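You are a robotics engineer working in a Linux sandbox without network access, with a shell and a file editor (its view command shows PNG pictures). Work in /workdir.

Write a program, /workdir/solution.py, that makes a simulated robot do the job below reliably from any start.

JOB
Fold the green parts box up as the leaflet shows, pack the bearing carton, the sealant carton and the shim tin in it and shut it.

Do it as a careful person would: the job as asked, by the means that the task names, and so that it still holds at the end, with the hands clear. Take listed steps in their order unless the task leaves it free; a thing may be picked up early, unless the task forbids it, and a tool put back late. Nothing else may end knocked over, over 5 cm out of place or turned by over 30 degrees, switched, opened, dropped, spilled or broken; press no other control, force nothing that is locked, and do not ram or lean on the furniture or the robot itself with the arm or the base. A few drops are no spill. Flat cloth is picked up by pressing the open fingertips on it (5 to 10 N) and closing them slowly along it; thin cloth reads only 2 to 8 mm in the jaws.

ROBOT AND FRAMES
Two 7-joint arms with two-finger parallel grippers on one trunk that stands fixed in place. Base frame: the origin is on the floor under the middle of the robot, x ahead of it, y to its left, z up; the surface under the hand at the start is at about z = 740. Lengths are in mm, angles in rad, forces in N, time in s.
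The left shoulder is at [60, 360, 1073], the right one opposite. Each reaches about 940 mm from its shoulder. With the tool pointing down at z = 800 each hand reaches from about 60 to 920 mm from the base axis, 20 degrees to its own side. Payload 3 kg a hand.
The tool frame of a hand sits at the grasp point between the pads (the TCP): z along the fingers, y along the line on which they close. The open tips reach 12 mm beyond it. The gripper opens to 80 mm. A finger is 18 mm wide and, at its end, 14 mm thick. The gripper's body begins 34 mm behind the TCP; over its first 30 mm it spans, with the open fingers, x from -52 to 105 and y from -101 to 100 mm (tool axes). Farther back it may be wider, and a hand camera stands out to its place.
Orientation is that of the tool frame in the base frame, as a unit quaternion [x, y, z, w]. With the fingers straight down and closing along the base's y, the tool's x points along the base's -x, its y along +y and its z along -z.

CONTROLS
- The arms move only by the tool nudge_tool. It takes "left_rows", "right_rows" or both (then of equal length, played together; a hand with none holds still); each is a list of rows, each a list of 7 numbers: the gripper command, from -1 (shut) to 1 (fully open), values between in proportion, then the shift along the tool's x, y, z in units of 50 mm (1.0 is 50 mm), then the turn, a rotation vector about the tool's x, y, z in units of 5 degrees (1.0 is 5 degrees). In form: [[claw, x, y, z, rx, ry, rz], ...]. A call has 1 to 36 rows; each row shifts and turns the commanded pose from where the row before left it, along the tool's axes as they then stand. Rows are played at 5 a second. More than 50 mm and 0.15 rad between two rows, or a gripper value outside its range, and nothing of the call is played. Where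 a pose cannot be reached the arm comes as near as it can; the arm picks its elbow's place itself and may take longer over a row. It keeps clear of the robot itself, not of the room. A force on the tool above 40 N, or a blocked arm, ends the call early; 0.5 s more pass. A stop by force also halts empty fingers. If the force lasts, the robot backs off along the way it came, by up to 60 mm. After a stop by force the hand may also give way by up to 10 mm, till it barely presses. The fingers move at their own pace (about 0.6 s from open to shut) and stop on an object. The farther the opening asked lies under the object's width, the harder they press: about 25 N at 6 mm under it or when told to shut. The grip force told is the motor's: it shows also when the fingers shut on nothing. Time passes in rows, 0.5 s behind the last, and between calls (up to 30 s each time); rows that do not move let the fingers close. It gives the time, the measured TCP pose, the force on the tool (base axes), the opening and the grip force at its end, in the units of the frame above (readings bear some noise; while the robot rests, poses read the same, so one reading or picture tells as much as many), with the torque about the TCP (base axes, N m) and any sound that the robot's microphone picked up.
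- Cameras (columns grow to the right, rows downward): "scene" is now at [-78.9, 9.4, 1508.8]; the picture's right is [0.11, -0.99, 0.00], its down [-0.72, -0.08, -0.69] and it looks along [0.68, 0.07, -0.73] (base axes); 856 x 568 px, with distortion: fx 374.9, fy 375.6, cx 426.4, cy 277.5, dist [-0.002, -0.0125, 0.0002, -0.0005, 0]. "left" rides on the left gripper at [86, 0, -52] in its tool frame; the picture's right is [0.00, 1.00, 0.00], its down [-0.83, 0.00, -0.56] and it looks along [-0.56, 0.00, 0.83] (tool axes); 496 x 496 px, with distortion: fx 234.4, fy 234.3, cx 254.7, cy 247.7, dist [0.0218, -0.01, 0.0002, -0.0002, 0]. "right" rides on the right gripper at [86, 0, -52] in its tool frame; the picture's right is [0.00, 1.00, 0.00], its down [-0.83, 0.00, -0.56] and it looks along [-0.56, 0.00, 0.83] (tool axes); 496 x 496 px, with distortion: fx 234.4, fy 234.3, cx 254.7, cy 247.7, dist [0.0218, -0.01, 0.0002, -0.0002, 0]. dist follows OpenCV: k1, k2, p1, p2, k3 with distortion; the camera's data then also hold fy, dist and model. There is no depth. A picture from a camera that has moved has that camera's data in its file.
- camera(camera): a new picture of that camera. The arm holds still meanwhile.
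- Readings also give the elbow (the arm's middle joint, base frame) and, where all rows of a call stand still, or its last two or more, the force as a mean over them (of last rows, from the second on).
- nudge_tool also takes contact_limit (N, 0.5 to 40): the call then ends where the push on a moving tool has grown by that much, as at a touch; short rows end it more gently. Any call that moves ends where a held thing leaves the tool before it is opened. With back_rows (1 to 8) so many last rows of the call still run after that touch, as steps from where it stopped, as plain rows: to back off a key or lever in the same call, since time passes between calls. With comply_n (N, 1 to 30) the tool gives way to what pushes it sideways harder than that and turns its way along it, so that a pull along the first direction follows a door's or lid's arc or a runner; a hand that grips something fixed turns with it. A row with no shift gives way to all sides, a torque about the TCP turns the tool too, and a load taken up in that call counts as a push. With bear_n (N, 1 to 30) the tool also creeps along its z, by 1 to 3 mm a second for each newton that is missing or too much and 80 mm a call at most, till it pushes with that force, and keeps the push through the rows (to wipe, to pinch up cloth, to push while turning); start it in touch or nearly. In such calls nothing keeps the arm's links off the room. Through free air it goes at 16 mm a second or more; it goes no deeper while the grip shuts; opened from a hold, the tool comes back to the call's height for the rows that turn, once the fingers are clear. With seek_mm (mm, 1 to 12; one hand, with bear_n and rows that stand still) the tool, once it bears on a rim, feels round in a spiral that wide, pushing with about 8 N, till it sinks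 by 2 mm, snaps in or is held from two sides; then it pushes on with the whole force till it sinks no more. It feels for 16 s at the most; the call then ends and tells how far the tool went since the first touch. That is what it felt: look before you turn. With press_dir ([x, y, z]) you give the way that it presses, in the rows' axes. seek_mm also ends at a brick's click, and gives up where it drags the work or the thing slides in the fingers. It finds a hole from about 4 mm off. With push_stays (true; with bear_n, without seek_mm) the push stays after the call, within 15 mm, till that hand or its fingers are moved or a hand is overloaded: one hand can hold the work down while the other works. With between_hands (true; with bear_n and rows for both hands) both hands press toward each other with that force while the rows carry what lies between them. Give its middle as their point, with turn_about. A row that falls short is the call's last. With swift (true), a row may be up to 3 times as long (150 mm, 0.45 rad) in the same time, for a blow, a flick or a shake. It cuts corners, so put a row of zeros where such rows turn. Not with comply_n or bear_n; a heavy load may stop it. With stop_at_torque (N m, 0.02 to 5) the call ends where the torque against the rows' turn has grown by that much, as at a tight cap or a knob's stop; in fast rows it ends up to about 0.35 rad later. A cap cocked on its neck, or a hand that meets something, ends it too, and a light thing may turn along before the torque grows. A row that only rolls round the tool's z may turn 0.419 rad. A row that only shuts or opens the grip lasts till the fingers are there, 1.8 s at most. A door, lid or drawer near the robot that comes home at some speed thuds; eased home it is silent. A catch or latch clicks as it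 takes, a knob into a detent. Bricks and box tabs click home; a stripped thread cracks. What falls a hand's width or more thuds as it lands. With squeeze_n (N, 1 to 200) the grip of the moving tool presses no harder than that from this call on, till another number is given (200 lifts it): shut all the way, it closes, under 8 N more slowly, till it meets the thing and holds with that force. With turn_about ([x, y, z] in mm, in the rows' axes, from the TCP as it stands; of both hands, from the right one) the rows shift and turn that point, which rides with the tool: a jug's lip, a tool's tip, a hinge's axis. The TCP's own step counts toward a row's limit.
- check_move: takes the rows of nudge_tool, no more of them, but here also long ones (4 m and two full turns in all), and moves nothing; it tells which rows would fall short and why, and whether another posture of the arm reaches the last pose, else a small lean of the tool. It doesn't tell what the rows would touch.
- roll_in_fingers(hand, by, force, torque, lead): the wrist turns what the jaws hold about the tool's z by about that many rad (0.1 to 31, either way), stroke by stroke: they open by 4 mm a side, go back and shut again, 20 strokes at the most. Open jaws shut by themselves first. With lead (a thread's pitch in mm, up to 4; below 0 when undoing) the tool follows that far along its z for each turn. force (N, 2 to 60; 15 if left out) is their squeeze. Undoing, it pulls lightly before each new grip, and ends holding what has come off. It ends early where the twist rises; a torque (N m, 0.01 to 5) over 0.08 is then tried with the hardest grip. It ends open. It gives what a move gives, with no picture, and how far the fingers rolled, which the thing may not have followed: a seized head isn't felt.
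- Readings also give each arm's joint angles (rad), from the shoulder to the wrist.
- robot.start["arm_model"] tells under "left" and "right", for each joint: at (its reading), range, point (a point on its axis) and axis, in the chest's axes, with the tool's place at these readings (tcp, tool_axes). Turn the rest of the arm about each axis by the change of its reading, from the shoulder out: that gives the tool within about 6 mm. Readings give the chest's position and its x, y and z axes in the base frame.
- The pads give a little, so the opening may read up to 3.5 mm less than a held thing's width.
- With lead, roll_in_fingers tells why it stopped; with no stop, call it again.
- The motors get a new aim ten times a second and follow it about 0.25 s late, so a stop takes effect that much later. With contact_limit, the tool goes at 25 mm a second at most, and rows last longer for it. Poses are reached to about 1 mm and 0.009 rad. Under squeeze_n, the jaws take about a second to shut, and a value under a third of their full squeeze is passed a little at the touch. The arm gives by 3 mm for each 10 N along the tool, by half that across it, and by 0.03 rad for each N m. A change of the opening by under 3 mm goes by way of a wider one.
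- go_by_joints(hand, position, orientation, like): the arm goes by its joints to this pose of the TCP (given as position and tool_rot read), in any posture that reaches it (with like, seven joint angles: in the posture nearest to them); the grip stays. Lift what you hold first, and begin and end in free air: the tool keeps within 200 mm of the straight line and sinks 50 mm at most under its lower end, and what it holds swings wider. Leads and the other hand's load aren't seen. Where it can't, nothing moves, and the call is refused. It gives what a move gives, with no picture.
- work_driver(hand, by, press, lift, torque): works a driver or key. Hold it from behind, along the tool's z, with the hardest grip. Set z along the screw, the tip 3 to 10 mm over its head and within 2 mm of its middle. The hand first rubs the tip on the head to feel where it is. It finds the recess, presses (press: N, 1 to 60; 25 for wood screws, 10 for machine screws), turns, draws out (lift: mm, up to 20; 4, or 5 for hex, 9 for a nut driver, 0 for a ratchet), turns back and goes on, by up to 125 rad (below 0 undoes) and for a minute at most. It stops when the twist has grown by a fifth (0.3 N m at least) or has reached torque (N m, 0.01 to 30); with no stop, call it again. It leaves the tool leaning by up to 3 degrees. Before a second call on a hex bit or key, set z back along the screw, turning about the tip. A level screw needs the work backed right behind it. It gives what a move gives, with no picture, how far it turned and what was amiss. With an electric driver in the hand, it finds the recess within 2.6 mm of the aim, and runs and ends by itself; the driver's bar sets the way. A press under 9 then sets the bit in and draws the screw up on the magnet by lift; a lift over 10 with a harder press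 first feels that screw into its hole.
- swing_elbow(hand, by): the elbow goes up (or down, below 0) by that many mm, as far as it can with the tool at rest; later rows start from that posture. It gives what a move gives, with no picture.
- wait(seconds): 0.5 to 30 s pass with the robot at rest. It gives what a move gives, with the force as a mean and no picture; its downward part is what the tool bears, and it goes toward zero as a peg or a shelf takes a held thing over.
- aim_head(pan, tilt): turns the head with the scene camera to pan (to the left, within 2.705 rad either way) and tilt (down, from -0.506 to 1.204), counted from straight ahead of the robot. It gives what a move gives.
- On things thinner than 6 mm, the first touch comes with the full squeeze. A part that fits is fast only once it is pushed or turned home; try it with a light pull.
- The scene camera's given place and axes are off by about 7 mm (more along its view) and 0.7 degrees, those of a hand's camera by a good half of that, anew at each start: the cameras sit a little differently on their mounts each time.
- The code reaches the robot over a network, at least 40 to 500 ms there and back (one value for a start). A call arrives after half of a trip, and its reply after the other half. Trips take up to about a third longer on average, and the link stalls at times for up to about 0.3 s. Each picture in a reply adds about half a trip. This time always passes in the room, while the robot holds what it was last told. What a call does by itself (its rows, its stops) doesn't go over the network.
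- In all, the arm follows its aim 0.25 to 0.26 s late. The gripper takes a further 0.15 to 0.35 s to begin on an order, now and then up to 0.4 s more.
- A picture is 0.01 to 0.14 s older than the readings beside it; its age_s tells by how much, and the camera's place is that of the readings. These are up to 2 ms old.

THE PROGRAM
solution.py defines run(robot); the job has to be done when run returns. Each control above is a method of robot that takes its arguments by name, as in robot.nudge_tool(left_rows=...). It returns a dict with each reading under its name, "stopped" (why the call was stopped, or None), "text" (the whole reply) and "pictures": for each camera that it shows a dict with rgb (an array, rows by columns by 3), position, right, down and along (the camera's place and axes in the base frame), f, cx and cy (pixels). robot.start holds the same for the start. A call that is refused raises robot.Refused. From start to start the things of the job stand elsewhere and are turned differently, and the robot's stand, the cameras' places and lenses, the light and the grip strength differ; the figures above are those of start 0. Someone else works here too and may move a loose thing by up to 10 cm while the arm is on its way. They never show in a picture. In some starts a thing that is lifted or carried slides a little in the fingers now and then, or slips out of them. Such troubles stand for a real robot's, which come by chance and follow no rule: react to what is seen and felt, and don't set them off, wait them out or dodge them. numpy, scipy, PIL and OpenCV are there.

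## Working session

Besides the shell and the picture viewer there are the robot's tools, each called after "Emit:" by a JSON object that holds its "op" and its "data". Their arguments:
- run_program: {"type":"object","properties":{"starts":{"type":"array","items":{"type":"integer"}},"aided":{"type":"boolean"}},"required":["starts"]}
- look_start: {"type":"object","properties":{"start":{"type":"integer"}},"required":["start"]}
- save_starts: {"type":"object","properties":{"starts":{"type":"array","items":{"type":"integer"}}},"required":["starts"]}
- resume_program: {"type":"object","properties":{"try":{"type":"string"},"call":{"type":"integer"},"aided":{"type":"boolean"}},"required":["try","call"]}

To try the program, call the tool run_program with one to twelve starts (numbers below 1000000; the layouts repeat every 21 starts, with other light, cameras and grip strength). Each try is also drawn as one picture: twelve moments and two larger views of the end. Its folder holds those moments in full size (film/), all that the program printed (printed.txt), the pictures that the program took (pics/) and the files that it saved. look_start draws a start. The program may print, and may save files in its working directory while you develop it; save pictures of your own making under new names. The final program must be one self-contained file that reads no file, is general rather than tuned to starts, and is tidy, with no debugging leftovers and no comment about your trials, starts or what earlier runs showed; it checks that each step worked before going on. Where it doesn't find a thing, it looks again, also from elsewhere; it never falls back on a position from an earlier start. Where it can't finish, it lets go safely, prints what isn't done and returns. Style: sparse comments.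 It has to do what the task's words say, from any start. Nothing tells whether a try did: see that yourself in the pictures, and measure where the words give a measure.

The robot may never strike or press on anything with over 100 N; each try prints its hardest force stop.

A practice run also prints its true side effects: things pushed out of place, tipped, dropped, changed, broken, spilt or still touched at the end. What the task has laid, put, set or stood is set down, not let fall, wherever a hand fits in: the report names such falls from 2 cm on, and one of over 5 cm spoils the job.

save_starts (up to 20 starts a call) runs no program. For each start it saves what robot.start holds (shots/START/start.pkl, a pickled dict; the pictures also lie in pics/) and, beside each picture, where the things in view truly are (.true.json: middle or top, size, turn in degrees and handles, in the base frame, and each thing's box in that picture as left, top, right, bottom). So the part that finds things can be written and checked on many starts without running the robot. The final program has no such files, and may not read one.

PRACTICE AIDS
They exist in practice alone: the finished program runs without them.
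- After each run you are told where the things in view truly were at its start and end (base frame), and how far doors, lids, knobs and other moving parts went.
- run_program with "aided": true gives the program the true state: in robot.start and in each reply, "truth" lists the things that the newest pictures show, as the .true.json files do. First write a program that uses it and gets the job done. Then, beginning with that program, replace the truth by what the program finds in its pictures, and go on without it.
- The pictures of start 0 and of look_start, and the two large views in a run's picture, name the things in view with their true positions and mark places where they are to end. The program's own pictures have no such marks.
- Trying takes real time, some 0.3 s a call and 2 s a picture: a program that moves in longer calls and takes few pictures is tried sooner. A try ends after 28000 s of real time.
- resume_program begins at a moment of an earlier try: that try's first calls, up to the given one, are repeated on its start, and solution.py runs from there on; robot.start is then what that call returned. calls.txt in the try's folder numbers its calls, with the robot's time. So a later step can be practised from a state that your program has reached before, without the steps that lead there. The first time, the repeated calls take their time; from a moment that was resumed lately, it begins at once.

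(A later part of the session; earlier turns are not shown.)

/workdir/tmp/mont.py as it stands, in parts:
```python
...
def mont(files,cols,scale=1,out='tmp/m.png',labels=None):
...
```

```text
truly, at the start (base frame, mm): green parts box middle [731.0, 233.0, 741.0], turned 7.0 degrees; bearing carton middle [734.0, -72.0, 749.0], turned 59.0 degrees; green parts box inside top [730.0, 235.0, 743.0], turned 7.0 degrees; sealant carton middle [570.0, -160.0, 750.0], turned 88.0 degrees; shim tin middle [642.0, -54.0, 749.0], turned -46.0 degrees; green parts box left back ear middle [598.0, 340.0, 741.0], turned to 0.0 degrees (shut 90.0, open 0.0); green parts box left side middle [613.0, 219.0, 741.0], turned to 0.0 degrees (shut 90.0, open 0.0); green parts box left lid wing middle [593.0, 463.0, 741.0], turned to 0.0 degrees (shut 90.0, open 0.0); green parts box inner wall middle [753.0, 52.0, 741.0], turned to -0.0 degrees (shut 90.0, open 0.0); green parts box back wall middle [715.0, 356.0, 741.0], turned to -0.0 degrees (shut 90.0, open 0.0); green parts box left front ear middle [629.0, 97.0, 741.0], turned to -0.0 degrees (shut 90.0, open 0.0); green parts box wall top middle [750.0, 81.0, 741.0], turned to -0.0 degrees (shut 90.0, open 0.0); selector rail middle [664.0, -525.0, 759.0], turned -90.0 degrees; selector rail middle [620.0, -525.0, 759.0], turned -90.0 degrees; selector rail middle [576.0, -525.0, 759.0], turned -90.0 degrees; green parts box lid middle [701.0, 473.0, 741.0], turned to 0.0 degrees (shut 90.0, open 0.0)
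truly, at the end (base frame, mm): green parts box wall top middle [653.0, -128.0, 795.0], turned to 84.7 degrees (shut 90.0, open 0.0); green parts box left lid wing middle [564.0, -31.0, 772.0], turned to 88.8 degrees (shut 90.0, open 0.0); green parts box left side middle [560.0, -35.0, 768.0], turned to 89.4 degrees (shut 90.0, open 0.0); green parts box left back ear middle [588.0, 59.0, 768.0], turned to 89.5 degrees (shut 90.0, open 0.0); green parts box lid flap middle [652.0, -119.0, 770.0], turned to 86.6 degrees (shut 90.0, open 0.0); green parts box inner wall middle [653.0, -124.0, 769.0], turned to 94.5 degrees (shut 90.0, open 0.0); green parts box front wall middle [653.0, -131.0, 768.0], turned to 89.5 degrees (shut 90.0, open 0.0); green parts box lid middle [651.0, -27.0, 793.0], turned to 93.2 degrees (shut 90.0, open 0.0); green parts box back wall middle [650.0, 64.0, 768.0], turned to 87.7 degrees (shut 90.0, open 0.0); green parts box right side middle [743.0, -33.0, 768.0], turned to 89.4 degrees (shut 90.0, open 0.0)
truly, parts that move: green parts box left back ear turns from 90 (shut) to 0 (open) degrees: 0 at the start, -27.9 to 142.4 on the way, 89.5 at the end; green parts box left side turns from 90 (shut) to 0 (open) degrees: 0 at the start, 0 to 146.9 on the way, 89.4 at the end; green parts box left lid wing turns from 90 (shut) to 0 (open) degrees: 0 at the start, 0 to 150.9 on the way, 88.8 at the end; green parts box inner wall turns from 90 (shut) to 0 (open) degrees: -0 at the start, -0.1 to 121.2 on the way, 94.5 at the end; green parts box back wall turns from 90 (shut) to 0 (open) degrees: -0 at the start, -1.2 to 90.5 on the way, 87.7 at the end; green parts box left front ear turns from 90 (shut) to 0 (open) degrees: -0 at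 the start, -27.9 to 143.2 on the way, 89.6 at the end; green parts box wall top turns from 90 (shut) to 0 (open) degrees: -0 at the start, -0.4 to 89.3 on the way, 84.7 at the end; green parts box lid turns from 90 (shut) to 0 (open) degrees: 0 at the start, -0.2 to 93.2 on the way, 93.2 at the end
The box is folded, packed and shut.

start 33: the program ran to its end; ended at 1182 s after 472 calls; force stops 0; side effects: none; picture: runs/056_start33/film.png
truly, at the start (base frame, mm): green parts box middle [747.0, 283.0, 741.0], turned -5.0 degrees; bearing carton middle [616.0, -78.0, 749.0], turned -137.0 degrees; green parts box inside top [748.0, 285.0, 743.0], turned -5.0 degrees; sealant carton middle [755.0, -84.0, 750.0], turned -136.0 degrees; shim tin middle [756.0, 32.0, 749.0], turned 44.0 degrees; green parts box left back ear middle [640.0, 415.0, 741.0], turned to 0.0 degrees (shut 90.0, open 0.0); green parts box left side middle [630.0, 293.0, 741.0], turned to 0.0 degrees (shut 90.0, open 0.0); green parts box left lid wing middle [660.0, 536.0, 741.0], turned to 0.0 degrees (shut 90.0, open 0.0); green parts box back wall middle [757.0, 406.0, 741.0], turned to -0.0 degrees (shut 90.0, open 0.0); green parts box left front ear middle [620.0, 171.0, 741.0], turned to -0.0 degrees (shut 90.0, open 0.0); selector rail middle [576.0, -425.0, 759.0], turned -90.0 degrees; selector rail middle [620.0, -425.0, 759.0], turned -90.0 degrees; green parts box lid middle [767.0, 524.0, 741.0], turned to 0.0 degrees (shut 90.0, open 0.0); selector rail middle [664.0, -425.0, 759.0], turned -90.0 degrees; green parts box front wall middle [737.0, 161.0, 741.0], turned to -0.0 degrees (shut 90.0, open 0.0); green parts box inner wall middle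 [733.0, 102.0, 741.0], turned to -0.0 degrees (shut 90.0, open 0.0)
truly, at the end (base frame, mm): green parts box middle [647.0, -35.0, 741.0], turned 0.0 degrees; green parts box wall top middle [647.0, -128.0, 795.0], turned to 84.0 degrees (shut 90.0, open 0.0); green parts box left lid wing middle [560.0, -31.0, 775.0], turned to 88.5 degrees (shut 90.0, open 0.0); green parts box left side middle [556.0, -34.0, 768.0], turned to 89.2 degrees (shut 90.0, open 0.0); green parts box lid flap middle [647.0, -120.0, 775.0], turned to 88.0 degrees (shut 90.0, open 0.0); green parts box left back ear middle [585.0, 59.0, 768.0], turned to 89.4 degrees (shut 90.0, open 0.0); green parts box lid middle [647.0, -28.0, 796.0], turned to 91.6 degrees (shut 90.0, open 0.0); green parts box inner wall middle [647.0, -124.0, 769.0], turned to 95.2 degrees (shut 90.0, open 0.0); green parts box front wall middle [647.0, -132.0, 768.0], turned to 89.5 degrees (shut 90.0, open 0.0); green parts box back wall middle [648.0, 63.0, 768.0], turned to 87.5 degrees (shut 90.0, open 0.0); green parts box right side middle [739.0, -35.0, 768.0], turned to 89.2 degrees (shut 90.0, open 0.0); selector rail middle [576.0, -425.0, 759.0], turned -90.0 degrees; selector rail middle [620.0, -425.0, 759.0], turned -90.0 degrees; selector rail middle [664.0, -425.0, 759.0], turned -90.0 degrees
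truly, parts that move: green parts box left back ear turns from 90 (shut) to 0 (open) degrees: 0 at the start, -27.9 to 144.4 on the way, 89.4 at the end; green parts box left side turns from 90 (shut) to 0 (open) degrees: 0 at the start, 0 to 146.9 on the way, 89.2 at the end; green parts box left lid wing turns from 90 (shut) to 0 (open) degrees: 0 at the start, 0 to 150.2 on the way, 88.5 at the end; green parts box back wall turns from 90 (shut) to 0 (open) degrees: -0 at the start, -1 to 90.5 on the way, 87.5 at the end; green parts box left front ear turns from 90 (shut) to 0 (open) degrees: -0 at the start, -27.9 to 143 on the way, 89.6 at the end; green parts box lid turns from 90 (shut) to 0 (open) degrees: 0 at the start, -0.1 to 91.6 on the way, 91.6 at the end; green parts box front wall turns from 90 (shut) to 0 (open) degrees: -0 at the start, -0 to 91.1 on the way, 89.5 at the end; green parts box inner wall turns from 90 (shut) to 0 (open) degrees: -0 at the start, -0.2 to 121.4 on the way, 95.2 at the end
The box is folded, packed and shut.

start 34: the program ran to its end; ended at 913 s after 380 calls; force stops 0; side effects: none; picture: runs/056_start34/film.png
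truly, at the start (base frame, mm): green parts box middle [700.0, 177.0, 741.0], turned 13.0 degrees; bearing carton middle [737.0, -258.0, 749.0], turned 177.0 degrees; green parts box inside top [700.0, 178.0, 743.0], turned 13.0 degrees; sealant carton middle [842.0, -138.0, 750.0], turned 157.0 degrees; shim tin middle [639.0, -94.0, 749.0], turned -170.0 degrees; green parts box back wall middle [672.0, 297.0, 741.0], turned to -0.0 degrees (shut 90.0, open 0.0); green parts box left side middle [585.0, 150.0, 741.0], turned to 0.0 degrees (shut 90.0, open 0.0); green parts box left back ear middle [557.0, 269.0, 741.0], turned to 0.0 degrees (shut 90.0, open 0.0); green parts box right side middle [815.0, 203.0, 741.0], turned to 0.0 degrees (shut 90.0, open 0.0); green parts box right back ear middle [787.0, 323.0, 741.0], turned to 0.0 degrees (shut 90.0, open 0.0); green parts box front wall middle [728.0, 57.0, 741.0], turned to -0.0 degrees (shut 90.0, open 0.0); green parts box lid middle [646.0, 412.0, 741.0], turned to 0.0 degrees (shut 90.0, open 0.0); green parts box left front ear middle [613.0, 31.0, 741.0], turned to -0.0 degrees (shut 90.0, open 0.0); green parts box left lid wing middle [540.0, 391.0, 741.0], turned to 0.0 degrees (shut 90.0, open 0.0); green parts box wall top middle [735.0, 28.0, 741.0], turned to -0.0 degrees (shut 90.0, open 0.0); green parts box right front ear middle [843.0, 84.0, 741.0], turned to -0.0 degrees (shut 90.0, open 0.0)
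truly, at the end (base frame, mm): green parts box middle [651.0, -33.0, 741.0], turned 0.0 degrees; green parts box wall top middle [652.0, -127.0, 795.0], turned to 84.9 degrees (shut 90.0, open 0.0); green parts box left lid wing middle [563.0, -31.0, 775.0], turned to 87.9 degrees (shut 90.0, open 0.0); green parts box left side middle [559.0, -34.0, 768.0], turned to 89.2 degrees (shut 90.0, open 0.0); green parts box lid flap middle [652.0, -118.0, 775.0], turned to 88.0 degrees (shut 90.0, open 0.0); green parts box left back ear middle [588.0, 60.0, 768.0], turned to 89.4 degrees (shut 90.0, open 0.0); green parts box lid middle [651.0, -26.0, 796.0], turned to 91.6 degrees (shut 90.0, open 0.0); green parts box inner wall middle [652.0, -123.0, 769.0], turned to 94.3 degrees (shut 90.0, open 0.0); green parts box front wall middle [652.0, -130.0, 768.0], turned to 89.5 degrees (shut 90.0, open 0.0); green parts box back wall middle [650.0, 65.0, 768.0], turned to 87.5 degrees (shut 90.0, open 0.0); green parts box right side middle [743.0, -32.0, 768.0], turned to 89.2 degrees (shut 90.0, open 0.0)
truly, parts that move: green parts box back wall turns from 90 (shut) to 0 (open) degrees: -0 at the start, -1.4 to 90.5 on the way, 87.5 at the end; green parts box left side turns from 90 (shut) to 0 (open) degrees: 0 at the start, 0 to 146.7 on the way, 89.2 at the end; green parts box left back ear turns from 90 (shut) to 0 (open) degrees: 0 at the start, -27.9 to 143.7 on the way, 89.4 at the end; green parts box right side turns from 90 (shut) to 0 (open) degrees: 0 at the start, 0 to 146.7 on the way, 89.2 at the end; green parts box right back ear turns from 90 (shut) to 0 (open) degrees: 0 at the start, -27.9 to 143.3 on the way, 89.5 at the end; green parts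 box front wall turns from 90 (shut) to 0 (open) degrees: -0 at the start, -0.2 to 91.1 on the way, 89.5 at the end; green parts box lid turns from 90 (shut) to 0 (open) degrees: 0 at the start, -0.6 to 91.6 on the way, 91.6 at the end; green parts box left front ear turns from 90 (shut) to 0 (open) degrees: -0 at the start, -27.9 to 144 on the way, 89.6 at the end
The box is folded, packed and shut.

start 35: the program ran to its end; ended at 966 s after 405 calls; force stops 0; side effects: none; picture: runs/056_start35/film.png
truly, at the start (base frame, mm): green parts box middle [720.0, 140.0, 741.0], turned -7.0 degrees; bearing carton middle [663.0, -193.0, 749.0], turned -168.0 degrees; green parts box inside top [720.0, 142.0, 743.0], turned -7.0 degrees; sealant carton middle [536.0, -19.0, 750.0], turned -93.0 degrees; shim tin middle [793.0, -182.0, 749.0], turned -152.0 degrees; green parts box left back ear middle [617.0, 276.0, 741.0], turned to 0.0 degrees (shut 90.0, open 0.0); green parts box left side middle [602.0, 154.0, 741.0], turned to 0.0 degrees (shut 90.0, open 0.0); green parts box left lid wing middle [642.0, 396.0, 741.0], turned to 0.0 degrees (shut 90.0, open 0.0); green parts box back wall middle [734.0, 263.0, 741.0], turned to -0.0 degrees (shut 90.0, open 0.0); green parts box lid middle [749.0, 380.0, 741.0], turned to 0.0 degrees (shut 90.0, open 0.0); green parts box inner wall middle [698.0, -41.0, 741.0], turned to -0.0 degrees (shut 90.0, open 0.0); green parts box left front ear middle [588.0, 33.0, 741.0], turned to -0.0 degrees (shut 90.0, open 0.0); green parts box wall top middle [701.0, -12.0, 741.0], turned to -0.0 degrees (shut 90.0, open 0.0); green parts box front wall middle [705.0, 18.0, 741.0], turned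 to -0.0 degrees (shut 90.0, open 0.0); green parts box lid flap middle [762.0, 492.0, 741.0], turned to 0.0 degrees (shut 90.0, open 0.0); selector rail middle [576.0, -625.0, 759.0], turned -90.0 degrees
truly, at the end (base frame, mm): green parts box middle [640.0, -34.0, 741.0], turned -3.0 degrees; green parts box wall top middle [635.0, -127.0, 795.0], turned to 84.2 degrees (shut 90.0, open 0.0); green parts box left lid wing middle [553.0, -27.0, 776.0], turned to 87.9 degrees (shut 90.0, open 0.0); green parts box left side middle [548.0, -30.0, 768.0], turned to 89.2 degrees (shut 90.0, open 0.0); green parts box lid flap middle [636.0, -119.0, 776.0], turned to 88.3 degrees (shut 90.0, open 0.0); green parts box left back ear middle [582.0, 62.0, 768.0], turned to 89.5 degrees (shut 90.0, open 0.0); green parts box lid middle [640.0, -27.0, 796.0], turned to 91.2 degrees (shut 90.0, open 0.0); green parts box inner wall middle [636.0, -124.0, 769.0], turned to 95.0 degrees (shut 90.0, open 0.0); green parts box front wall middle [635.0, -131.0, 768.0], turned to 89.5 degrees (shut 90.0, open 0.0); green parts box back wall middle [645.0, 64.0, 768.0], turned to 87.5 degrees (shut 90.0, open 0.0); green parts box right side middle [732.0, -39.0, 768.0], turned to 89.2 degrees (shut 90.0, open 0.0)
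truly, parts that move: green parts box left back ear turns from 90 (shut) to 0 (open) degrees: 0 at the start, -31 to 145.2 on the way, 89.5 at the end; green parts box left side turns from 90 (shut) to 0 (open) degrees: 0 at the start, 0 to 147.6 on the way, 89.2 at the end; green parts box left lid wing turns from 90 (shut) to 0 (open) degrees: 0 at the start, 0 to 149 on the way, 87.9 at the end; green parts box back wall turns from 90 (shut) to 0 (open) degrees: -0 at the start, -1.4 to 90.5 on the way, 87.5 at the end; green parts box lid turns from 90 (shut) to 0 (open) degrees: 0 at the start, -0.4 to 91.2 on the way, 91.2 at the end; green parts box inner wall turns from 90 (shut) to 0 (open) degrees: -0 at the start, -0.2 to 121.8 on the way, 95 at the end; green parts box left front ear turns from 90 (shut) to 0 (open) degrees: -0 at the start, -30.6 to 143.8 on the way, 89.6 at the end; green parts box wall top turns from 90 (shut) to 0 (open) degrees: -0 at the start, -0.4 to 88.9 on the way, 84.2 at the end
The box is folded, packed and shut.

start 36: the program ran to its end; ended at 991 s after 382 calls; force stops 0; side effects: none; picture: runs/056_start36/film.png
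truly, at the start (base frame, mm): green parts box middle [719.0, 216.0, 741.0], turned -2.0 degrees; bearing carton middle [764.0, -140.0, 749.0], turned 80.0 degrees; green parts box inside top [719.0, 218.0, 743.0], turned -2.0 degrees; sealant carton middle [882.0, -72.0, 750.0], turned 161.0 degrees; shim tin middle [661.0, -195.0, 749.0], turned -94.0 degrees; green parts box left back ear middle [605.0, 343.0, 741.0], turned to 0.0 degrees (shut 90.0, open 0.0); green parts box left side middle [601.0, 220.0, 741.0], turned to 0.0 degrees (shut 90.0, open 0.0); green parts box left lid wing middle [619.0, 465.0, 741.0], turned to 0.0 degrees (shut 90.0, open 0.0); green parts box left front ear middle [598.0, 98.0, 741.0], turned to -0.0 degrees (shut 90.0, open 0.0); green parts box back wall middle [723.0, 340.0, 741.0], turned to -0.0 degrees (shut 90.0, open 0.0); selector rail middle [620.0, -525.0, 759.0], turned -90.0 degrees; selector rail middle [664.0, -525.0, 759.0], turned -90.0 degrees; selector rail middle [576.0, -525.0, 759.0], turned -90.0 degrees; green parts box lid middle [727.0, 458.0, 741.0], turned to 0.0 degrees (shut 90.0, open 0.0); green parts box front wall middle [715.0, 93.0, 741.0], turned to -0.0 degrees (shut 90.0, open 0.0); green parts box wall top middle [715.0, 63.0, 741.0], turned to -0.0 degrees (shut 90.0, open 0.0)
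truly, at the end (base frame, mm): green parts box wall top middle [651.0, -127.0, 795.0], turned to 84.4 degrees (shut 90.0, open 0.0); green parts box left lid wing middle [563.0, -31.0, 773.0], turned to 88.0 degrees (shut 90.0, open 0.0); green parts box left side middle [559.0, -34.0, 768.0], turned to 89.3 degrees (shut 90.0, open 0.0); green parts box lid flap middle [651.0, -118.0, 772.0], turned to 87.3 degrees (shut 90.0, open 0.0); green parts box left back ear middle [587.0, 59.0, 768.0], turned to 89.5 degrees (shut 90.0, open 0.0); green parts box inner wall middle [651.0, -123.0, 769.0], turned to 94.8 degrees (shut 90.0, open 0.0); green parts box lid middle [650.0, -26.0, 794.0], turned to 92.5 degrees (shut 90.0, open 0.0); green parts box front wall middle [652.0, -130.0, 768.0], turned to 89.5 degrees (shut 90.0, open 0.0); green parts box back wall middle [649.0, 64.0, 768.0], turned to 87.6 degrees (shut 90.0, open 0.0); green parts box right side middle [742.0, -32.0, 768.0], turned to 89.3 degrees (shut 90.0, open 0.0)
truly, parts that move: green parts box left back ear turns from 90 (shut) to 0 (open) degrees: 0 at the start, -27.9 to 140.1 on the way, 89.5 at the end; green parts box left side turns from 90 (shut) to 0 (open) degrees: 0 at the start, 0 to 146.8 on the way, 89.3 at the end; green parts box left lid wing turns from 90 (shut) to 0 (open) degrees: 0 at the start, 0 to 148.9 on the way, 88 at the end; green parts box left front ear turns from 90 (shut) to 0 (open) degrees: -0 at the start, -27.9 to 144.4 on the way, 89.6 at the end; green parts box back wall turns from 90 (shut) to 0 (open) degrees: -0 at the start, -1.4 to 90.5 on the way, 87.6 at the end; green parts box lid turns from 90 (shut) to 0 (open) degrees: 0 at the start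, -0.4 to 92.5 on the way, 92.5 at the end; green parts box front wall turns from 90 (shut) to 0 (open) degrees: -0 at the start, -0 to 91 on the way, 89.5 at the end; green parts box wall top turns from 90 (shut) to 0 (open) degrees: -0 at the start, -0.4 to 88.8 on the way, 84.4 at the end
The box is folded, packed and shut.

start 37: the program ran to its end; ended at 1187 s after 456 calls; force stops 0; side effects: none; picture: runs/056_start37/film.png
truly, at the start (base frame, mm): green parts box middle [672.0, 168.0, 741.0], turned 15.0 degrees; bearing carton middle [735.0, -124.0, 749.0], turned -14.0 degrees; green parts box inside top [671.0, 170.0, 743.0], turned 15.0 degrees; sealant carton middle [585.0, -222.0, 750.0], turned 135.0 degrees; shim tin middle [887.0, -165.0, 749.0], turned 84.0 degrees; green parts box left back ear middle [527.0, 257.0, 741.0], turned to 0.0 degrees (shut 90.0, open 0.0); green parts box back wall middle [641.0, 287.0, 741.0], turned to -0.0 degrees (shut 90.0, open 0.0); green parts box left side middle [557.0, 138.0, 741.0], turned to 0.0 degrees (shut 90.0, open 0.0); green parts box left lid wing middle [506.0, 378.0, 741.0], turned to 0.0 degrees (shut 90.0, open 0.0); green parts box lid middle [611.0, 401.0, 741.0], turned to 0.0 degrees (shut 90.0, open 0.0); green parts box inner wall middle [718.0, -9.0, 741.0], turned to -0.0 degrees (shut 90.0, open 0.0); green parts box left front ear middle [589.0, 20.0, 741.0], turned to -0.0 degrees (shut 90.0, open 0.0); green parts box right back ear middle [755.0, 316.0, 741.0], turned to 0.0 degrees (shut 90.0, open 0.0); green parts box right lid wing middle [714.0, 432.0, 741.0], turned to 0.0 degrees (shut 90.0, open 0.0); green parts box wall top middle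 [710.0, 20.0, 741.0], turned to -0.0 degrees (shut 90.0, open 0.0); green parts box right side middle [786.0, 198.0, 741.0], turned to 0.0 degrees (shut 90.0, open 0.0)
truly, at the end (base frame, mm): green parts box middle [650.0, -36.0, 741.0], turned 0.0 degrees; green parts box wall top middle [650.0, -130.0, 795.0], turned to 85.1 degrees (shut 90.0, open 0.0); green parts box left lid wing middle [562.0, -33.0, 773.0], turned to 88.0 degrees (shut 90.0, open 0.0); green parts box left side middle [558.0, -37.0, 768.0], turned to 89.3 degrees (shut 90.0, open 0.0); green parts box left back ear middle [587.0, 57.0, 768.0], turned to 89.6 degrees (shut 90.0, open 0.0); green parts box lid flap middle [650.0, -121.0, 771.0], turned to 87.1 degrees (shut 90.0, open 0.0); green parts box inner wall middle [650.0, -126.0, 769.0], turned to 94.1 degrees (shut 90.0, open 0.0); green parts box front wall middle [650.0, -133.0, 768.0], turned to 89.5 degrees (shut 90.0, open 0.0); green parts box lid middle [650.0, -29.0, 794.0], turned to 92.7 degrees (shut 90.0, open 0.0); green parts box back wall middle [649.0, 62.0, 768.0], turned to 87.6 degrees (shut 90.0, open 0.0); green parts box right side middle [742.0, -36.0, 768.0], turned to 89.3 degrees (shut 90.0, open 0.0)
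truly, parts that move: green parts box left back ear turns from 90 (shut) to 0 (open) degrees: 0 at the start, -30.5 to 144.4 on the way, 89.6 at the end; green parts box back wall turns from 90 (shut) to 0 (open) degrees: -0 at the start, -1.3 to 90.5 on the way, 87.6 at the end; green parts box left side turns from 90 (shut) to 0 (open) degrees: 0 at the start, 0 to 147.5 on the way, 89.3 at the end; green parts box left lid wing turns from 90 (shut) to 0 (open) degrees: 0 at the start, 0 to 148.5 on the way, 88 at the end; green parts box lid turns from 90 (shut) to 0 (open) degrees: 0 at the start, -0.8 to 92.7 on the way, 92.7 at the end; green parts box inner wall turns from 90 (shut) to 0 (open) degrees: -0 at the start, -0.1 to 120.2 on the way, 94.1 at the end; green parts box left front ear turns from 90 (shut) to 0 (open) degrees: -0 at the start, -29.8 to 144.5 on the way, 89.6 at the end; green parts box right back ear turns from 90 (shut) to 0 (open) degrees: 0 at the start, -28.7 to 143.5 on the way, 89.6 at the end
The box is folded, packed and shut.

start 38: the program ran to its end; ended at 1102 s after 436 calls; force stops 0; side effects: none; picture: runs/056_start38/film.png
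truly, at the start (base frame, mm): green parts box middle [721.0, 313.0, 741.0], turned 0.0 degrees; bearing carton middle [710.0, -45.0, 749.0], turned -135.0 degrees; green parts box inside top [721.0, 314.0, 743.0], turned 0.0 degrees; sealant carton middle [862.0, -66.0, 750.0], turned 38.0 degrees; shim tin middle [759.0, 72.0, 749.0], turned -58.0 degrees; green parts box left side middle [603.0, 313.0, 741.0], turned to 0.0 degrees (shut 90.0, open 0.0); green parts box left back ear middle [603.0, 435.0, 741.0], turned to 0.0 degrees (shut 90.0, open 0.0); green parts box left front ear middle [602.0, 190.0, 741.0], turned to -0.0 degrees (shut 90.0, open 0.0); green parts box back wall middle [721.0, 436.0, 741.0], turned to -0.0 degrees (shut 90.0, open 0.0); green parts box front wall middle [720.0, 189.0, 741.0], turned to -0.0 degrees (shut 90.0, open 0.0); green parts box wall top middle [720.0, 159.0, 741.0], turned to -0.0 degrees (shut 90.0, open 0.0); green parts box left lid wing middle [614.0, 558.0, 741.0], turned to 0.0 degrees (shut 90.0, open 0.0); green parts box inner wall middle [720.0, 130.0, 741.0], turned to -0.0 degrees (shut 90.0, open 0.0); green parts box lid middle [721.0, 554.0, 741.0], turned to 0.0 degrees (shut 90.0, open 0.0); green parts box right side middle [839.0, 312.0, 741.0], turned to 0.0 degrees (shut 90.0, open 0.0); selector rail middle [576.0, -425.0, 759.0], turned -90.0 degrees
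truly, at the end (base frame, mm): green parts box wall top middle [645.0, -130.0, 795.0], turned to 80.8 degrees (shut 90.0, open 0.0); green parts box left lid wing middle [557.0, -33.0, 772.0], turned to 88.0 degrees (shut 90.0, open 0.0); green parts box left side middle [553.0, -36.0, 768.0], turned to 89.4 degrees (shut 90.0, open 0.0); green parts box left back ear middle [582.0, 57.0, 768.0], turned to 89.7 degrees (shut 90.0, open 0.0); green parts box inner wall middle [645.0, -126.0, 769.0], turned to 98.4 degrees (shut 90.0, open 0.0); green parts box lid flap middle [645.0, -122.0, 769.0], turned to 86.5 degrees (shut 90.0, open 0.0); green parts box front wall middle [645.0, -133.0, 768.0], turned to 89.5 degrees (shut 90.0, open 0.0); green parts box lid middle [645.0, -29.0, 793.0], turned to 93.3 degrees (shut 90.0, open 0.0); green parts box back wall middle [645.0, 61.0, 768.0], turned to 87.7 degrees (shut 90.0, open 0.0); green parts box right side middle [737.0, -36.0, 768.0], turned to 89.4 degrees (shut 90.0, open 0.0); selector rail middle [576.0, -425.0, 759.0], turned -90.0 degrees; selector rail middle [620.0, -425.0, 759.0], turned -90.0 degrees; selector rail middle [664.0, -425.0, 759.0], turned -90.0 degrees
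truly, parts that move: green parts box left side turns from 90 (shut) to 0 (open) degrees: 0 at the start, 0 to 147.3 on the way, 89.4 at the end; green parts box left back ear turns from 90 (shut) to 0 (open) degrees: 0 at the start, -29.4 to 139.4 on the way, 89.7 at the end; green parts box left front ear turns from 90 (shut) to 0 (open) degrees: -0 at the start, -29.5 to 144 on the way, 89.6 at the end; green parts box back wall turns from 90 (shut) to 0 (open) degrees: -0 at the start, -1.5 to 90.5 on the way, 87.7 at the end; green parts box front wall turns from 90 (shut) to 0 (open) degrees: -0 at the start, -0 to 91.2 on the way, 89.5 at the end; green parts box wall top turns from 90 (shut) to 0 (open) degrees: -0 at the start, -0.4 to 89.9 on the way, 80.8 at the end; green parts box left lid wing turns from 90 (shut) to 0 (open) degrees: 0 at the start, 0 to 149.3 on the way, 88 at the end; green parts box inner wall turns from 90 (shut) to 0 (open) degrees: -0 at the start, -0.2 to 121 on the way, 98.4 at the end
The box is folded, packed and shut.

start 39: the program ran to its end; ended at 1099 s after 447 calls; force stops 0; side effects: none; picture: runs/056_start39/film.png
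truly, at the start (base frame, mm): green parts box middle [662.0, 396.0, 741.0], turned -1.0 degrees; bearing carton middle [882.0, -38.0, 749.0], turned 172.0 degrees; green parts box inside top [662.0, 397.0, 743.0], turned -1.0 degrees; sealant carton middle [604.0, -45.0, 750.0], turned -19.0 degrees; shim tin middle [777.0, 24.0, 749.0], turned -44.0 degrees; green parts box left front ear middle [543.0, 275.0, 741.0], turned to -0.0 degrees (shut 90.0, open 0.0); green parts box left side middle [544.0, 397.0, 741.0], turned to 0.0 degrees (shut 90.0, open 0.0); green parts box front wall middle [661.0, 272.0, 741.0], turned to -0.0 degrees (shut 90.0, open 0.0); green parts box wall top middle [660.0, 243.0, 741.0], turned to -0.0 degrees (shut 90.0, open 0.0); green parts box inner wall middle [660.0, 213.0, 741.0], turned to -0.0 degrees (shut 90.0, open 0.0); green parts box left back ear middle [546.0, 520.0, 741.0], turned to 0.0 degrees (shut 90.0, open 0.0); green parts box back wall middle [664.0, 519.0, 741.0], turned to -0.0 degrees (shut 90.0, open 0.0); green parts box right front ear middle [779.0, 271.0, 741.0], turned to -0.0 degrees (shut 90.0, open 0.0); selector rail middle [576.0, -475.0, 759.0], turned -90.0 degrees; selector rail middle [620.0, -475.0, 759.0], turned -90.0 degrees; green parts box right side middle [781.0, 394.0, 741.0], turned to 0.0 degrees (shut 90.0, open 0.0)
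truly, at the end (base frame, mm): green parts box middle [648.0, -35.0, 741.0], turned 0.0 degrees; green parts box wall top middle [648.0, -129.0, 795.0], turned to 84.8 degrees (shut 90.0, open 0.0); green parts box left lid wing middle [560.0, -31.0, 774.0], turned to 87.9 degrees (shut 90.0, open 0.0); green parts box left side middle [556.0, -35.0, 768.0], turned to 89.3 degrees (shut 90.0, open 0.0); green parts box lid flap middle [648.0, -121.0, 773.0], turned to 87.5 degrees (shut 90.0, open 0.0); green parts box left back ear middle [586.0, 58.0, 768.0], turned to 89.4 degrees (shut 90.0, open 0.0); green parts box inner wall middle [648.0, -125.0, 769.0], turned to 94.4 degrees (shut 90.0, open 0.0); green parts box front wall middle [647.0, -132.0, 768.0], turned to 89.5 degrees (shut 90.0, open 0.0); green parts box lid middle [648.0, -28.0, 795.0], turned to 92.2 degrees (shut 90.0, open 0.0); green parts box back wall middle [648.0, 62.0, 768.0], turned to 87.6 degrees (shut 90.0, open 0.0); green parts box right side middle [740.0, -36.0, 768.0], turned to 89.3 degrees (shut 90.0, open 0.0); selector rail middle [576.0, -475.0, 759.0], turned -90.0 degrees; selector rail middle [620.0, -475.0, 759.0], turned -90.0 degrees
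truly, parts that move: green parts box left front ear turns from 90 (shut) to 0 (open) degrees: -0 at the start, -26.4 to 142.9 on the way, 89.6 at the end; green parts box left side turns from 90 (shut) to 0 (open) degrees: 0 at the start, 0 to 145.8 on the way, 89.3 at the end; green parts box front wall turns from 90 (shut) to 0 (open) degrees: -0 at the start, -0 to 91.5 on the way, 89.5 at the end; green parts box wall top turns from 90 (shut) to 0 (open) degrees: -0 at the start, -0.4 to 88.9 on the way, 84.8 at the end; green parts box inner wall turns from 90 (shut) to 0 (open) degrees: -0 at the start, -0.1 to 121.5 on the way, 94.4 at the end; green parts box left back ear turns from 90 (shut) to 0 (open) degrees: 0 at the start, -26.4 to 144.1 on the way, 89.4 at the end; green parts box back wall turns from 90 (shut) to 0 (open) degrees: -0 at the start, -1.7 to 90.5 on the way, 87.6 at the end; green parts box right front ear turns from 90 (shut) to 0 (open) degrees: -0 at the start, -30.6 to 142.9 on the way, 89.6 at the end
The box is folded, packed and shut.

start 40: the program ran to its end; ended at 939 s after 383 calls; force stops 0; side effects: none; picture: runs/056_start40/film.png
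truly, at the start (base frame, mm): green parts box middle [690.0, 216.0, 741.0], turned 23.0 degrees; bearing carton middle [620.0, -81.0, 749.0], turned 28.0 degrees; green parts box inside top [690.0, 217.0, 743.0], turned 23.0 degrees; sealant carton middle [735.0, -230.0, 750.0], turned -63.0 degrees; shim tin middle [775.0, -49.0, 749.0], turned -76.0 degrees; green parts box left back ear middle [534.0, 283.0, 741.0], turned to 0.0 degrees (shut 90.0, open 0.0); green parts box left side middle [581.0, 170.0, 741.0], turned to 0.0 degrees (shut 90.0, open 0.0); green parts box left lid wing middle [496.0, 400.0, 741.0], turned to 0.0 degrees (shut 90.0, open 0.0); green parts box back wall middle [643.0, 329.0, 741.0], turned to -0.0 degrees (shut 90.0, open 0.0); selector rail middle [576.0, -525.0, 759.0], turned -90.0 degrees; selector rail middle [620.0, -525.0, 759.0], turned -90.0 degrees; selector rail middle [664.0, -525.0, 759.0], turned -90.0 degrees; green parts box lid middle [597.0, 438.0, 741.0], turned to 0.0 degrees (shut 90.0, open 0.0); green parts box left front ear middle [629.0, 57.0, 741.0], turned to -0.0 degrees (shut 90.0, open 0.0); green parts box front wall middle [738.0, 102.0, 741.0], turned to -0.0 degrees (shut 90.0, open 0.0); green parts box right back ear middle [752.0, 374.0, 741.0], turned to 0.0 degrees (shut 90.0, open 0.0)
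truly, at the end (base frame, mm): green parts box wall top middle [635.0, -130.0, 795.0], turned to 84.3 degrees (shut 90.0, open 0.0); green parts box left lid wing middle [552.0, -28.0, 773.0], turned to 88.0 degrees (shut 90.0, open 0.0); green parts box left side middle [548.0, -31.0, 768.0], turned to 89.3 degrees (shut 90.0, open 0.0); green parts box lid flap middle [635.0, -121.0, 771.0], turned to 87.0 degrees (shut 90.0, open 0.0); green parts box left back ear middle [582.0, 60.0, 768.0], turned to 89.5 degrees (shut 90.0, open 0.0); green parts box inner wall middle [635.0, -126.0, 769.0], turned to 94.9 degrees (shut 90.0, open 0.0); green parts box front wall middle [635.0, -133.0, 768.0], turned to 89.5 degrees (shut 90.0, open 0.0); green parts box lid middle [640.0, -29.0, 794.0], turned to 92.8 degrees (shut 90.0, open 0.0); green parts box back wall middle [645.0, 61.0, 768.0], turned to 87.6 degrees (shut 90.0, open 0.0); green parts box right side middle [732.0, -41.0, 768.0], turned to 89.3 degrees (shut 90.0, open 0.0)
truly, parts that move: green parts box left back ear turns from 90 (shut) to 0 (open) degrees: 0 at the start, -29 to 144.8 on the way, 89.5 at the end; green parts box left side turns from 90 (shut) to 0 (open) degrees: 0 at the start, 0 to 147.2 on the way, 89.3 at the end; green parts box left lid wing turns from 90 (shut) to 0 (open) degrees: 0 at the start, 0 to 148.9 on the way, 88 at the end; green parts box back wall turns from 90 (shut) to 0 (open) degrees: -0 at the start, -1.9 to 90.5 on the way, 87.6 at the end; green parts box lid turns from 90 (shut) to 0 (open) degrees: 0 at the start, -0.8 to 92.8 on the way, 92.8 at the end; green parts box left front ear turns from 90 (shut) to 0 (open) degrees: -0 at the start,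 -29 to 145.1 on the way, 89.6 at the end; green parts box front wall turns from 90 (shut) to 0 (open) degrees: -0 at the start, -0 to 91.3 on the way, 89.5 at the end; green parts box right back ear turns from 90 (shut) to 0 (open) degrees: 0 at the start, -27.9 to 144.7 on the way, 89.8 at the end
The box is folded, packed and shut.
```

```bash
cd /workdir; cp -r src bak/src_056; for s in 24 30 31 32 33 34 35 36 37 38 39 40; do echo "== $s looks $(grep -c ' L[0-9]* q' runs/056_start$s/dbg.txt) minq $(grep -o ' q0\.[0-9]*' runs/056_start$s/dbg.txt | sort | head -3 | tr -d '\n') takes $(grep -c take runs/056_start$s/dbg.txt)"; grep -E "MISS|FAILED|unseen|off |False|None|  ! " runs/056_start$s/dbg.txt | sed -e 's/lean [-0-9]* z[0-9.]* w[0-9.]* [0-9]//g' | grep -v "heard: click, click" | cut -c1-170; done
```

```text
== 24 looks 17 minq  q0.89 q0.90 q0.90 takes 5
== 30 looks 17 minq  q0.76 q0.81 q0.84 takes 7
t48 take bear right None 76.2
== 31 looks 17 minq  q0.84 q0.85 q0.86 takes 4
== 32 looks 18 minq  q0.83 q0.83 q0.86 takes 6
  off bearing carton [ 4.7 -0.6 -1.7]
      ! t532 stopped in row 5 (right hand): the force on the tool passed its limit at 40 N (the readings are from after the stop); the commanded pose is now the me
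== 33 looks 21 minq  q0.85 q0.87 q0.87 takes 6
  unseen sealant carton 0.49 [610.0, -233.0, 750.0]
  unseen sealant carton 0.67 [610.0, -233.0, 750.0]
  unseen sealant carton 0.50 [610.0, -233.0, 750.0]
  unseen sealant carton 0.58 [610.0, -233.0, 750.0]
  unseen sealant carton 0.50 [610.0, -233.0, 750.0]
  MISS [('place_blank', 741), ('achieve', 646), ('carry', 731), ('fly', 211)]
  unseen sealant carton 0.49 [610.0, -233.0, 750.0]
  MISS [('shut', 1006), ('achieve', 646), ('shut_lid', 987), ('fly', 211)]
== 34 looks 17 minq  q0.84 q0.84 q0.87 takes 5
  off bearing carton [ 4.4 -2.4 -0.8]
  off bearing carton [ 4.2 -2.7  0.1]
  off bearing carton [ 4.3 -2.5  0.6]
  off bearing carton [ 5.  -2.8  0.8]
  off shim tin [ 4.1 -1.  -0. ]
  off bearing carton [ 4.3 -2.4  0.2]
  off shim tin [ 4.4 -0.8 -0. ]
== 35 looks 17 minq  q0.86 q0.88 q0.89 takes 6
  unseen sealant carton 0.35 [536.0, -19.0, 750.0]
  unseen sealant carton 0.37 [536.0, -19.0, 750.0]
  brought False [608.1 -67.8 763.5]
== 36 looks 17 minq  q0.86 q0.87 q0.87 takes 5
== 37 looks 18 minq  q0.84 q0.87 q0.88 takes 14
  off bearing carton [ 0.5 -0.3 -4.8]
  off bearing carton [ 0.3 -0.3 -4.8]
t900 take seal right None 79.9
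  off bearing carton [ 0.8 -0.5 -5. ]
t912 take seal right None 79.9
  off bearing carton [ 0.9 -0.3 -4.1]
t924 take seal right None 79.9
  off bearing carton [ 0.6 -0.2 -4.5]
t936 take seal right None 79.9
  off bearing carton [ 0.7 -0.2 -4.2]
t956 take seal right None 55.9
t967 take seal right None 79.9
  off bearing carton [ 0.7 -0.5 -4.1]
t979 take seal right None 79.9
  off bearing carton [ 0.4 -0.2 -4.7]
t991 take seal right None 79.9
  off bearing carton [ 0.6 -0.3 -4.3]
== 38 looks 18 minq  q0.83 q0.85 q0.87 takes 7
  unseen sealant carton 0.48 [612.0, -232.0, 750.0]
  off sealant carton [-3.7 13.5  0.1]
  unseen sealant carton 0.50 [612.0, -232.0, 750.0]
  off sealant carton [-8.  13.3 -4.6]
  unseen sealant carton 0.48 [612.0, -232.0, 750.0]
  brought False [616.6  -4.9 763.5]
== 39 looks 18 minq  q0.80 q0.83 q0.86 takes 7
== 40 looks 17 minq  q0.85 q0.86 q0.88 takes 5
```

View /workdir/runs/056_start24/film.png

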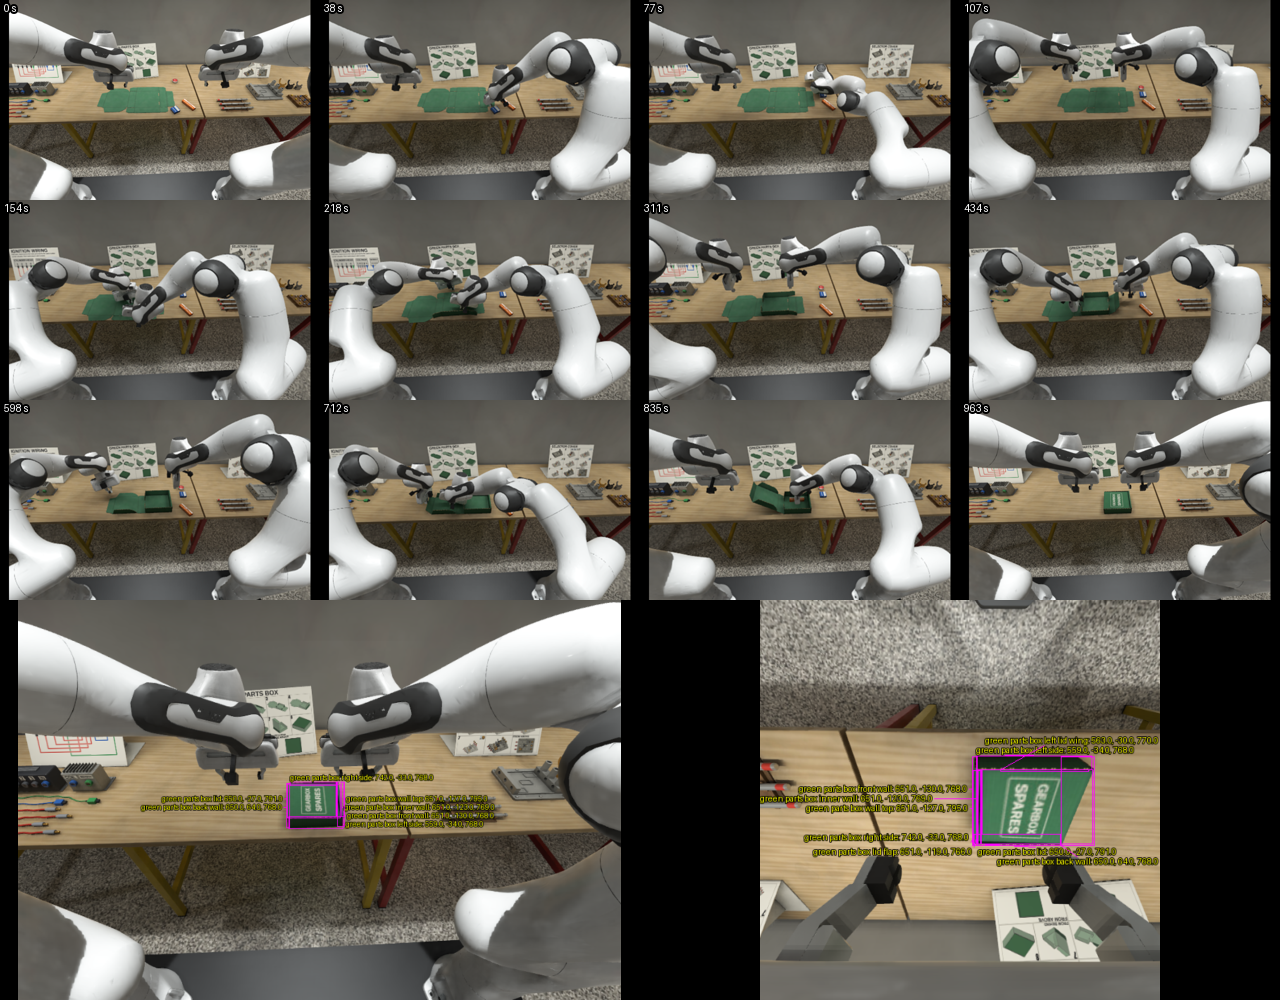

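```bash
cd /workdir && tail -32 runs/056_start37/dbg.txt | cut -c1-150; echo; tail -14 runs/056_start38/dbg.txt | cut -c1-150; echo; grep -B3 -A6 "brought False" runs/056_start35/dbg.txt | cut -c1-150; ls runs/056_start37/pics | tail -50 | grep png | tr '\n' ' '; cat tmp/mont.py; cat tmp/ll.py
```

```text
t685 L12 q0.84 [668.9 -39.2   3. ] err [-0.1 -0.2 -0. ] LLW=88/88
t709 L13 q0.90 [639.5 -35.5  -3.1] err [-0.5 -0.5 -0.1] 
t770 L14 q0.87 [650.  -34.2   0.3] err [-0.  -0.2  0.3] RLW=88/88
t826 L15 q0.89 [648.8 -34.9   0.1] err [-0.2  0.1  0.1] LF=68/66
t876 L16 q0.88 [649.  -35.2   0.4] err [-0.  -1.2  0.4] BW=33/33 L=-0/-1 LF=45/45
  off bearing carton [ 0.3 -0.3 -4.8]
t900 take seal right None 79.9
  off bearing carton [ 0.8 -0.5 -5. ]
t912 take seal right None 79.9
  off bearing carton [ 0.9 -0.3 -4.1]
t924 take seal right None 79.9
  off bearing carton [ 0.6 -0.2 -4.5]
t936 take seal right None 79.9
  off bearing carton [ 0.7 -0.2 -4.2]
t956 take seal right None 55.9
t967 take seal right None 79.9
  off bearing carton [ 0.7 -0.5 -4.1]
t979 take seal right None 79.9
  off bearing carton [ 0.4 -0.2 -4.7]
t991 take seal right None 79.9
t1012 take seal right [ 569.6 -206.3  760.5] lean [-0. -0.] 31.4
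  brought True [ 612.  -212.2  760.5]
t1042 take seal right [ 611.6 -233.7  760.5] lean [-0. -0.] 31.2
  brought True [689.  -34.9 763.5]
  off bearing carton [ 0.6 -0.3 -4.3]
t1073 take bear right [ 695.7 -246.   760.5] lean [-0. -0.] 52.1
  brought True [619.8  -5.4 763.5]
t1104 take shim right [ 792.2 -245.1  760.5] lean [-0. -0.] 51.9
  brought True [620.2 -71.4 763.5]
t1127 L17 q0.90 [649.4 -34.5   0.6] err [ 0.4 -0.5  0.6] 
t1186 L18 q0.93 [649.7 -37.4   0.2] err [-0.3 -1.4  0.2] BW=86/88 L=95/93 LBE=85/90
The box is folded, packed and shut.

t842 L15 q0.87 [646.7 -35.1  -0.3] err [-0.3 -0.1 -0.3] LF=66/64
t891 L16 q0.87 [645.6 -34.9   0.1] err [ 0.6 -0.9  0.1] WT=89/81 IW=91/98 BW=23/22 L=14/15 LF=41/41
  unseen sealant carton 0.48 [612.0, -232.0, 750.0]
t928 take seal right [ 611.6 -231.4  760.5] lean [-0. -0.] 31.3
  brought True [685.6 -34.8 763.5]
t960 take bear right [ 695.7 -248.6  760.5] lean [-0. -0.] 51.5
  brought False [616.6  -4.9 763.5]
t987 take bear right [ 620.  -176.5  760.5] lean [-0. -0.] 51.3
  brought True [616.6  -4.9 763.5]
t1018 take shim right [ 791.3 -245.7  760.5] lean [-0. -0.] 52.1
  brought True [616.7 -70.9 763.5]
t1042 L17 q0.85 [645.4 -35.2   0. ] err [ 0.4 -1.2  0. ] WT=89/81 IW=91/98
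t1101 L18 q0.92 [645.5 -38.9  -0.1] err [ 0.5 -2.9 -0.1] WT=89/81 IW=91/98 BW=86/88 L=95/93 LBE=85/90
The box is folded, packed and shut.

t836 take bear right [ 662.9 -192.6  760.5] lean [-0. -0.] 51.8
  brought True [611.1  -1.9 763.5]
t863 take shim right [ 791.8 -245.1  760.5] lean [-0. -0.] 52.3
  brought False [608.1 -67.8 763.5]
t886 take shim right [ 793.1 -246.8  760.5] lean [-0. -0.] 52.0
  brought True [608.1 -67.8 763.5]
t909 L16 q0.89 [639.1 -33.2  -2.6] err [-0.9  1.8  0.4] WT=89/84 BW=33/28 L=0/6
t966 L17 q0.94 [639.5 -33.9  -2.6] err [-0.5  0.1  0.4] WT=89/84 BW=87/88 L=92/91 LBE=85/90
The box is folded, packed and shut.
399_right.png 402_right.png 404_right.png 406_right.png 408_right.png 410_right.png 416_right.png 418_right.png 421_right.png 423_right.png 425_right.png 427_right.png 429_right.png 431_right.png 447_right.png 449_right.png 462_right.png 464_right.png 478_right.png 480_right.png 493_right.png 496_left.png 497_right.png 512_left.png 513_right.png import cv2,numpy as np,sys
def mont(files,cols,scale=1,out='tmp/m.png',labels=None):
    ims=[cv2.imread(f) if isinstance(f,str) else f for f in files]
    ims=[cv2.resize(i,None,fx=scale,fy=scale,interpolation=cv2.INTER_AREA if scale<1 else cv2.INTER_CUBIC) for i in ims]
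    h=max(i.shape[0] for i in ims);w=max(i.shape[1] for i in ims)
    rows=(len(ims)+cols-1)//cols
    M=np.zeros((rows*h,cols*w,3),np.uint8)
    for k,i in enumerate(ims):
        M[k//cols*h:k//cols*h+i.shape[0],k%cols*w:k%cols*w+i.shape[1]]=i
        cv2.putText(M,str(labels[k] if labels else k),(k%cols*w+3,k//cols*h+16),0,0.55,(0,0,255),2)
    cv2.imwrite(out,M)
import json,sys,numpy as np
np.set_printoptions(precision=1,suppress=True,linewidth=220)
L=[json.loads(l) for l in open(sys.argv[1]+'/log.txt')]
a,b=float(sys.argv[2]),float(sys.argv[3])
for r in L:
    if a<=r['t']<=b:
        print('t%.0f'%r['t'],*[' '.join([h[0].upper(),str(np.array(r[h+'_position'])),str(np.array(r[h+'_force'])),'w%.0f'%r[h+'_grip_width']]) for h in('left','right')],'STOP' if r['stopped'] else '')
```

```bash
cd /workdir && python3 - <<'EOF'
import sys; sys.path.insert(0,'tmp')
from mont import mont
r='runs/056_start37/pics/'
mont([r+f'{k}_right.png' for k in (399,402,404,406,416,418,431,447)],4,0.7)
EOF
python3 tmp/ll.py runs/056_start37 945 960 | cut -c45-; echo; python3 tmp/ll.py runs/056_start38 958 990 | cut -c45-; echo; python3 tmp/ll.py runs/056_start35 861 872 | cut -c45-; grep -h -o "stopped[^\\]*" runs/056_start38/log.txt | grep -i "held" | tail -2 | cut -c1-300
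```

```text
6] w79 R [ 584.7 -222.2  823.2] [-0.4 -0.1  0.2] w80 
4] w79 R [ 569.2 -205.   783.6] [ 0.2 -0.3  0.6] w56 
7] w79 R [ 569.8 -205.4  760.9] [0.7 0.3 1.1] w56 STOP
w79 R [ 569.8 -205.3  761. ] [-0.4 -0.6  0.2] w56 
7] w79 R [ 569.2 -206.2  834.6] [ 1.2 -0.1 -0.9] w56 

3] w79 R [ 696.3 -247.9  760.8] [ 0.3  0.9 -0.6] w52 
2] w79 R [ 696.3 -247.9  760.8] [-0.1  0.2  0.1] w52 
8] w79 R [ 695.6 -248.2  788.4] [-0.5  0.3 -1.5] w52 
3] w79 R [ 618.  -173.7  828.4] [0.9 0.3 0.7] w42 
2] w79 R [ 617.7 -164.2  828.1] [-0.5  0.1 -0.2] w0 STOP
2] w79 R [617.5  -6.5 829.3] [ 0.6 -0.2  0.5] w0 
1] w79 R [617.5  -6.1 829.5] [ 0.5 -1.   0.3] w70 
 ] w79 R [617.6  -4.6 904.5] [ 0.2 -0.5 -0.4] w70 
8] w79 R [ 639.  -141.3  999.6] [-0.4 -0.1  0.3] w80 
1] w79 R [ 620.2 -177.8  824.3] [0.2 0.5 0.1] w80 
w79 R [ 618.8 -176.3  784.5] [ 0.4  0.3 -1.4] w76 
5] w79 R [ 620.4 -176.8  759.8] [-0.2 -0.2 -1.1] w76 
3] w79 R [ 620.4 -176.7  759.9] [ 0.1 -0.1  0.4] w51 
9] w79 R [ 620.4 -176.8  759.9] [-0.6 -0.5 -0.2] w51 
1] w79 R [ 620.3 -176.2  827.9] [-0.1  0.7 -0.9] w51 
1] w79 R [ 617.2 -173.   828.6] [ 0.6  0.1 -1.4] w51 

w80 R [ 792.  -245.   759.9] [ 0.1  0.3 -0.8] w52 
4] w80 R [ 792.  -245.   759.9] [-0.4 -0.2  0.4] w52 
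 ] w80 R [ 791.7 -245.7  787.5] [ 0.  -0.7 -0.2] w42 
w80 R [ 771.9 -237.7  792.1] [-1.1  1.1 -0.3] w0 STOP
3] w80 R [ 603.8 -170.4  827.9] [ 0.4 -0.8 -0.2] w0 
2] w80 R [ 603.5 -170.6  827.5] [ 1.  -0.5  0.2] w70 
6] w80 R [ 603.5 -172.7  903. ] [ 0.4 -0.2 -0.1] w70 
stopped": "stopped in row 2 (right hand): the held thing left the tool; the commanded pose is now the measured one", "text": "t: 963.8
stopped in row 2 (right hand): the held thing left the tool; the commanded pose is now the measured one", "t": 963.8, "left_position": [520.7, 381.2, 1019.4], "left_tool_rot": [0.001, 1.0, 0.002, -0.001], "left_force": [-1.0, -0.1, 0.2], "left_ft_torque": [-0.02, 0.0, -0.01], "left_grip_width": 79.4
```

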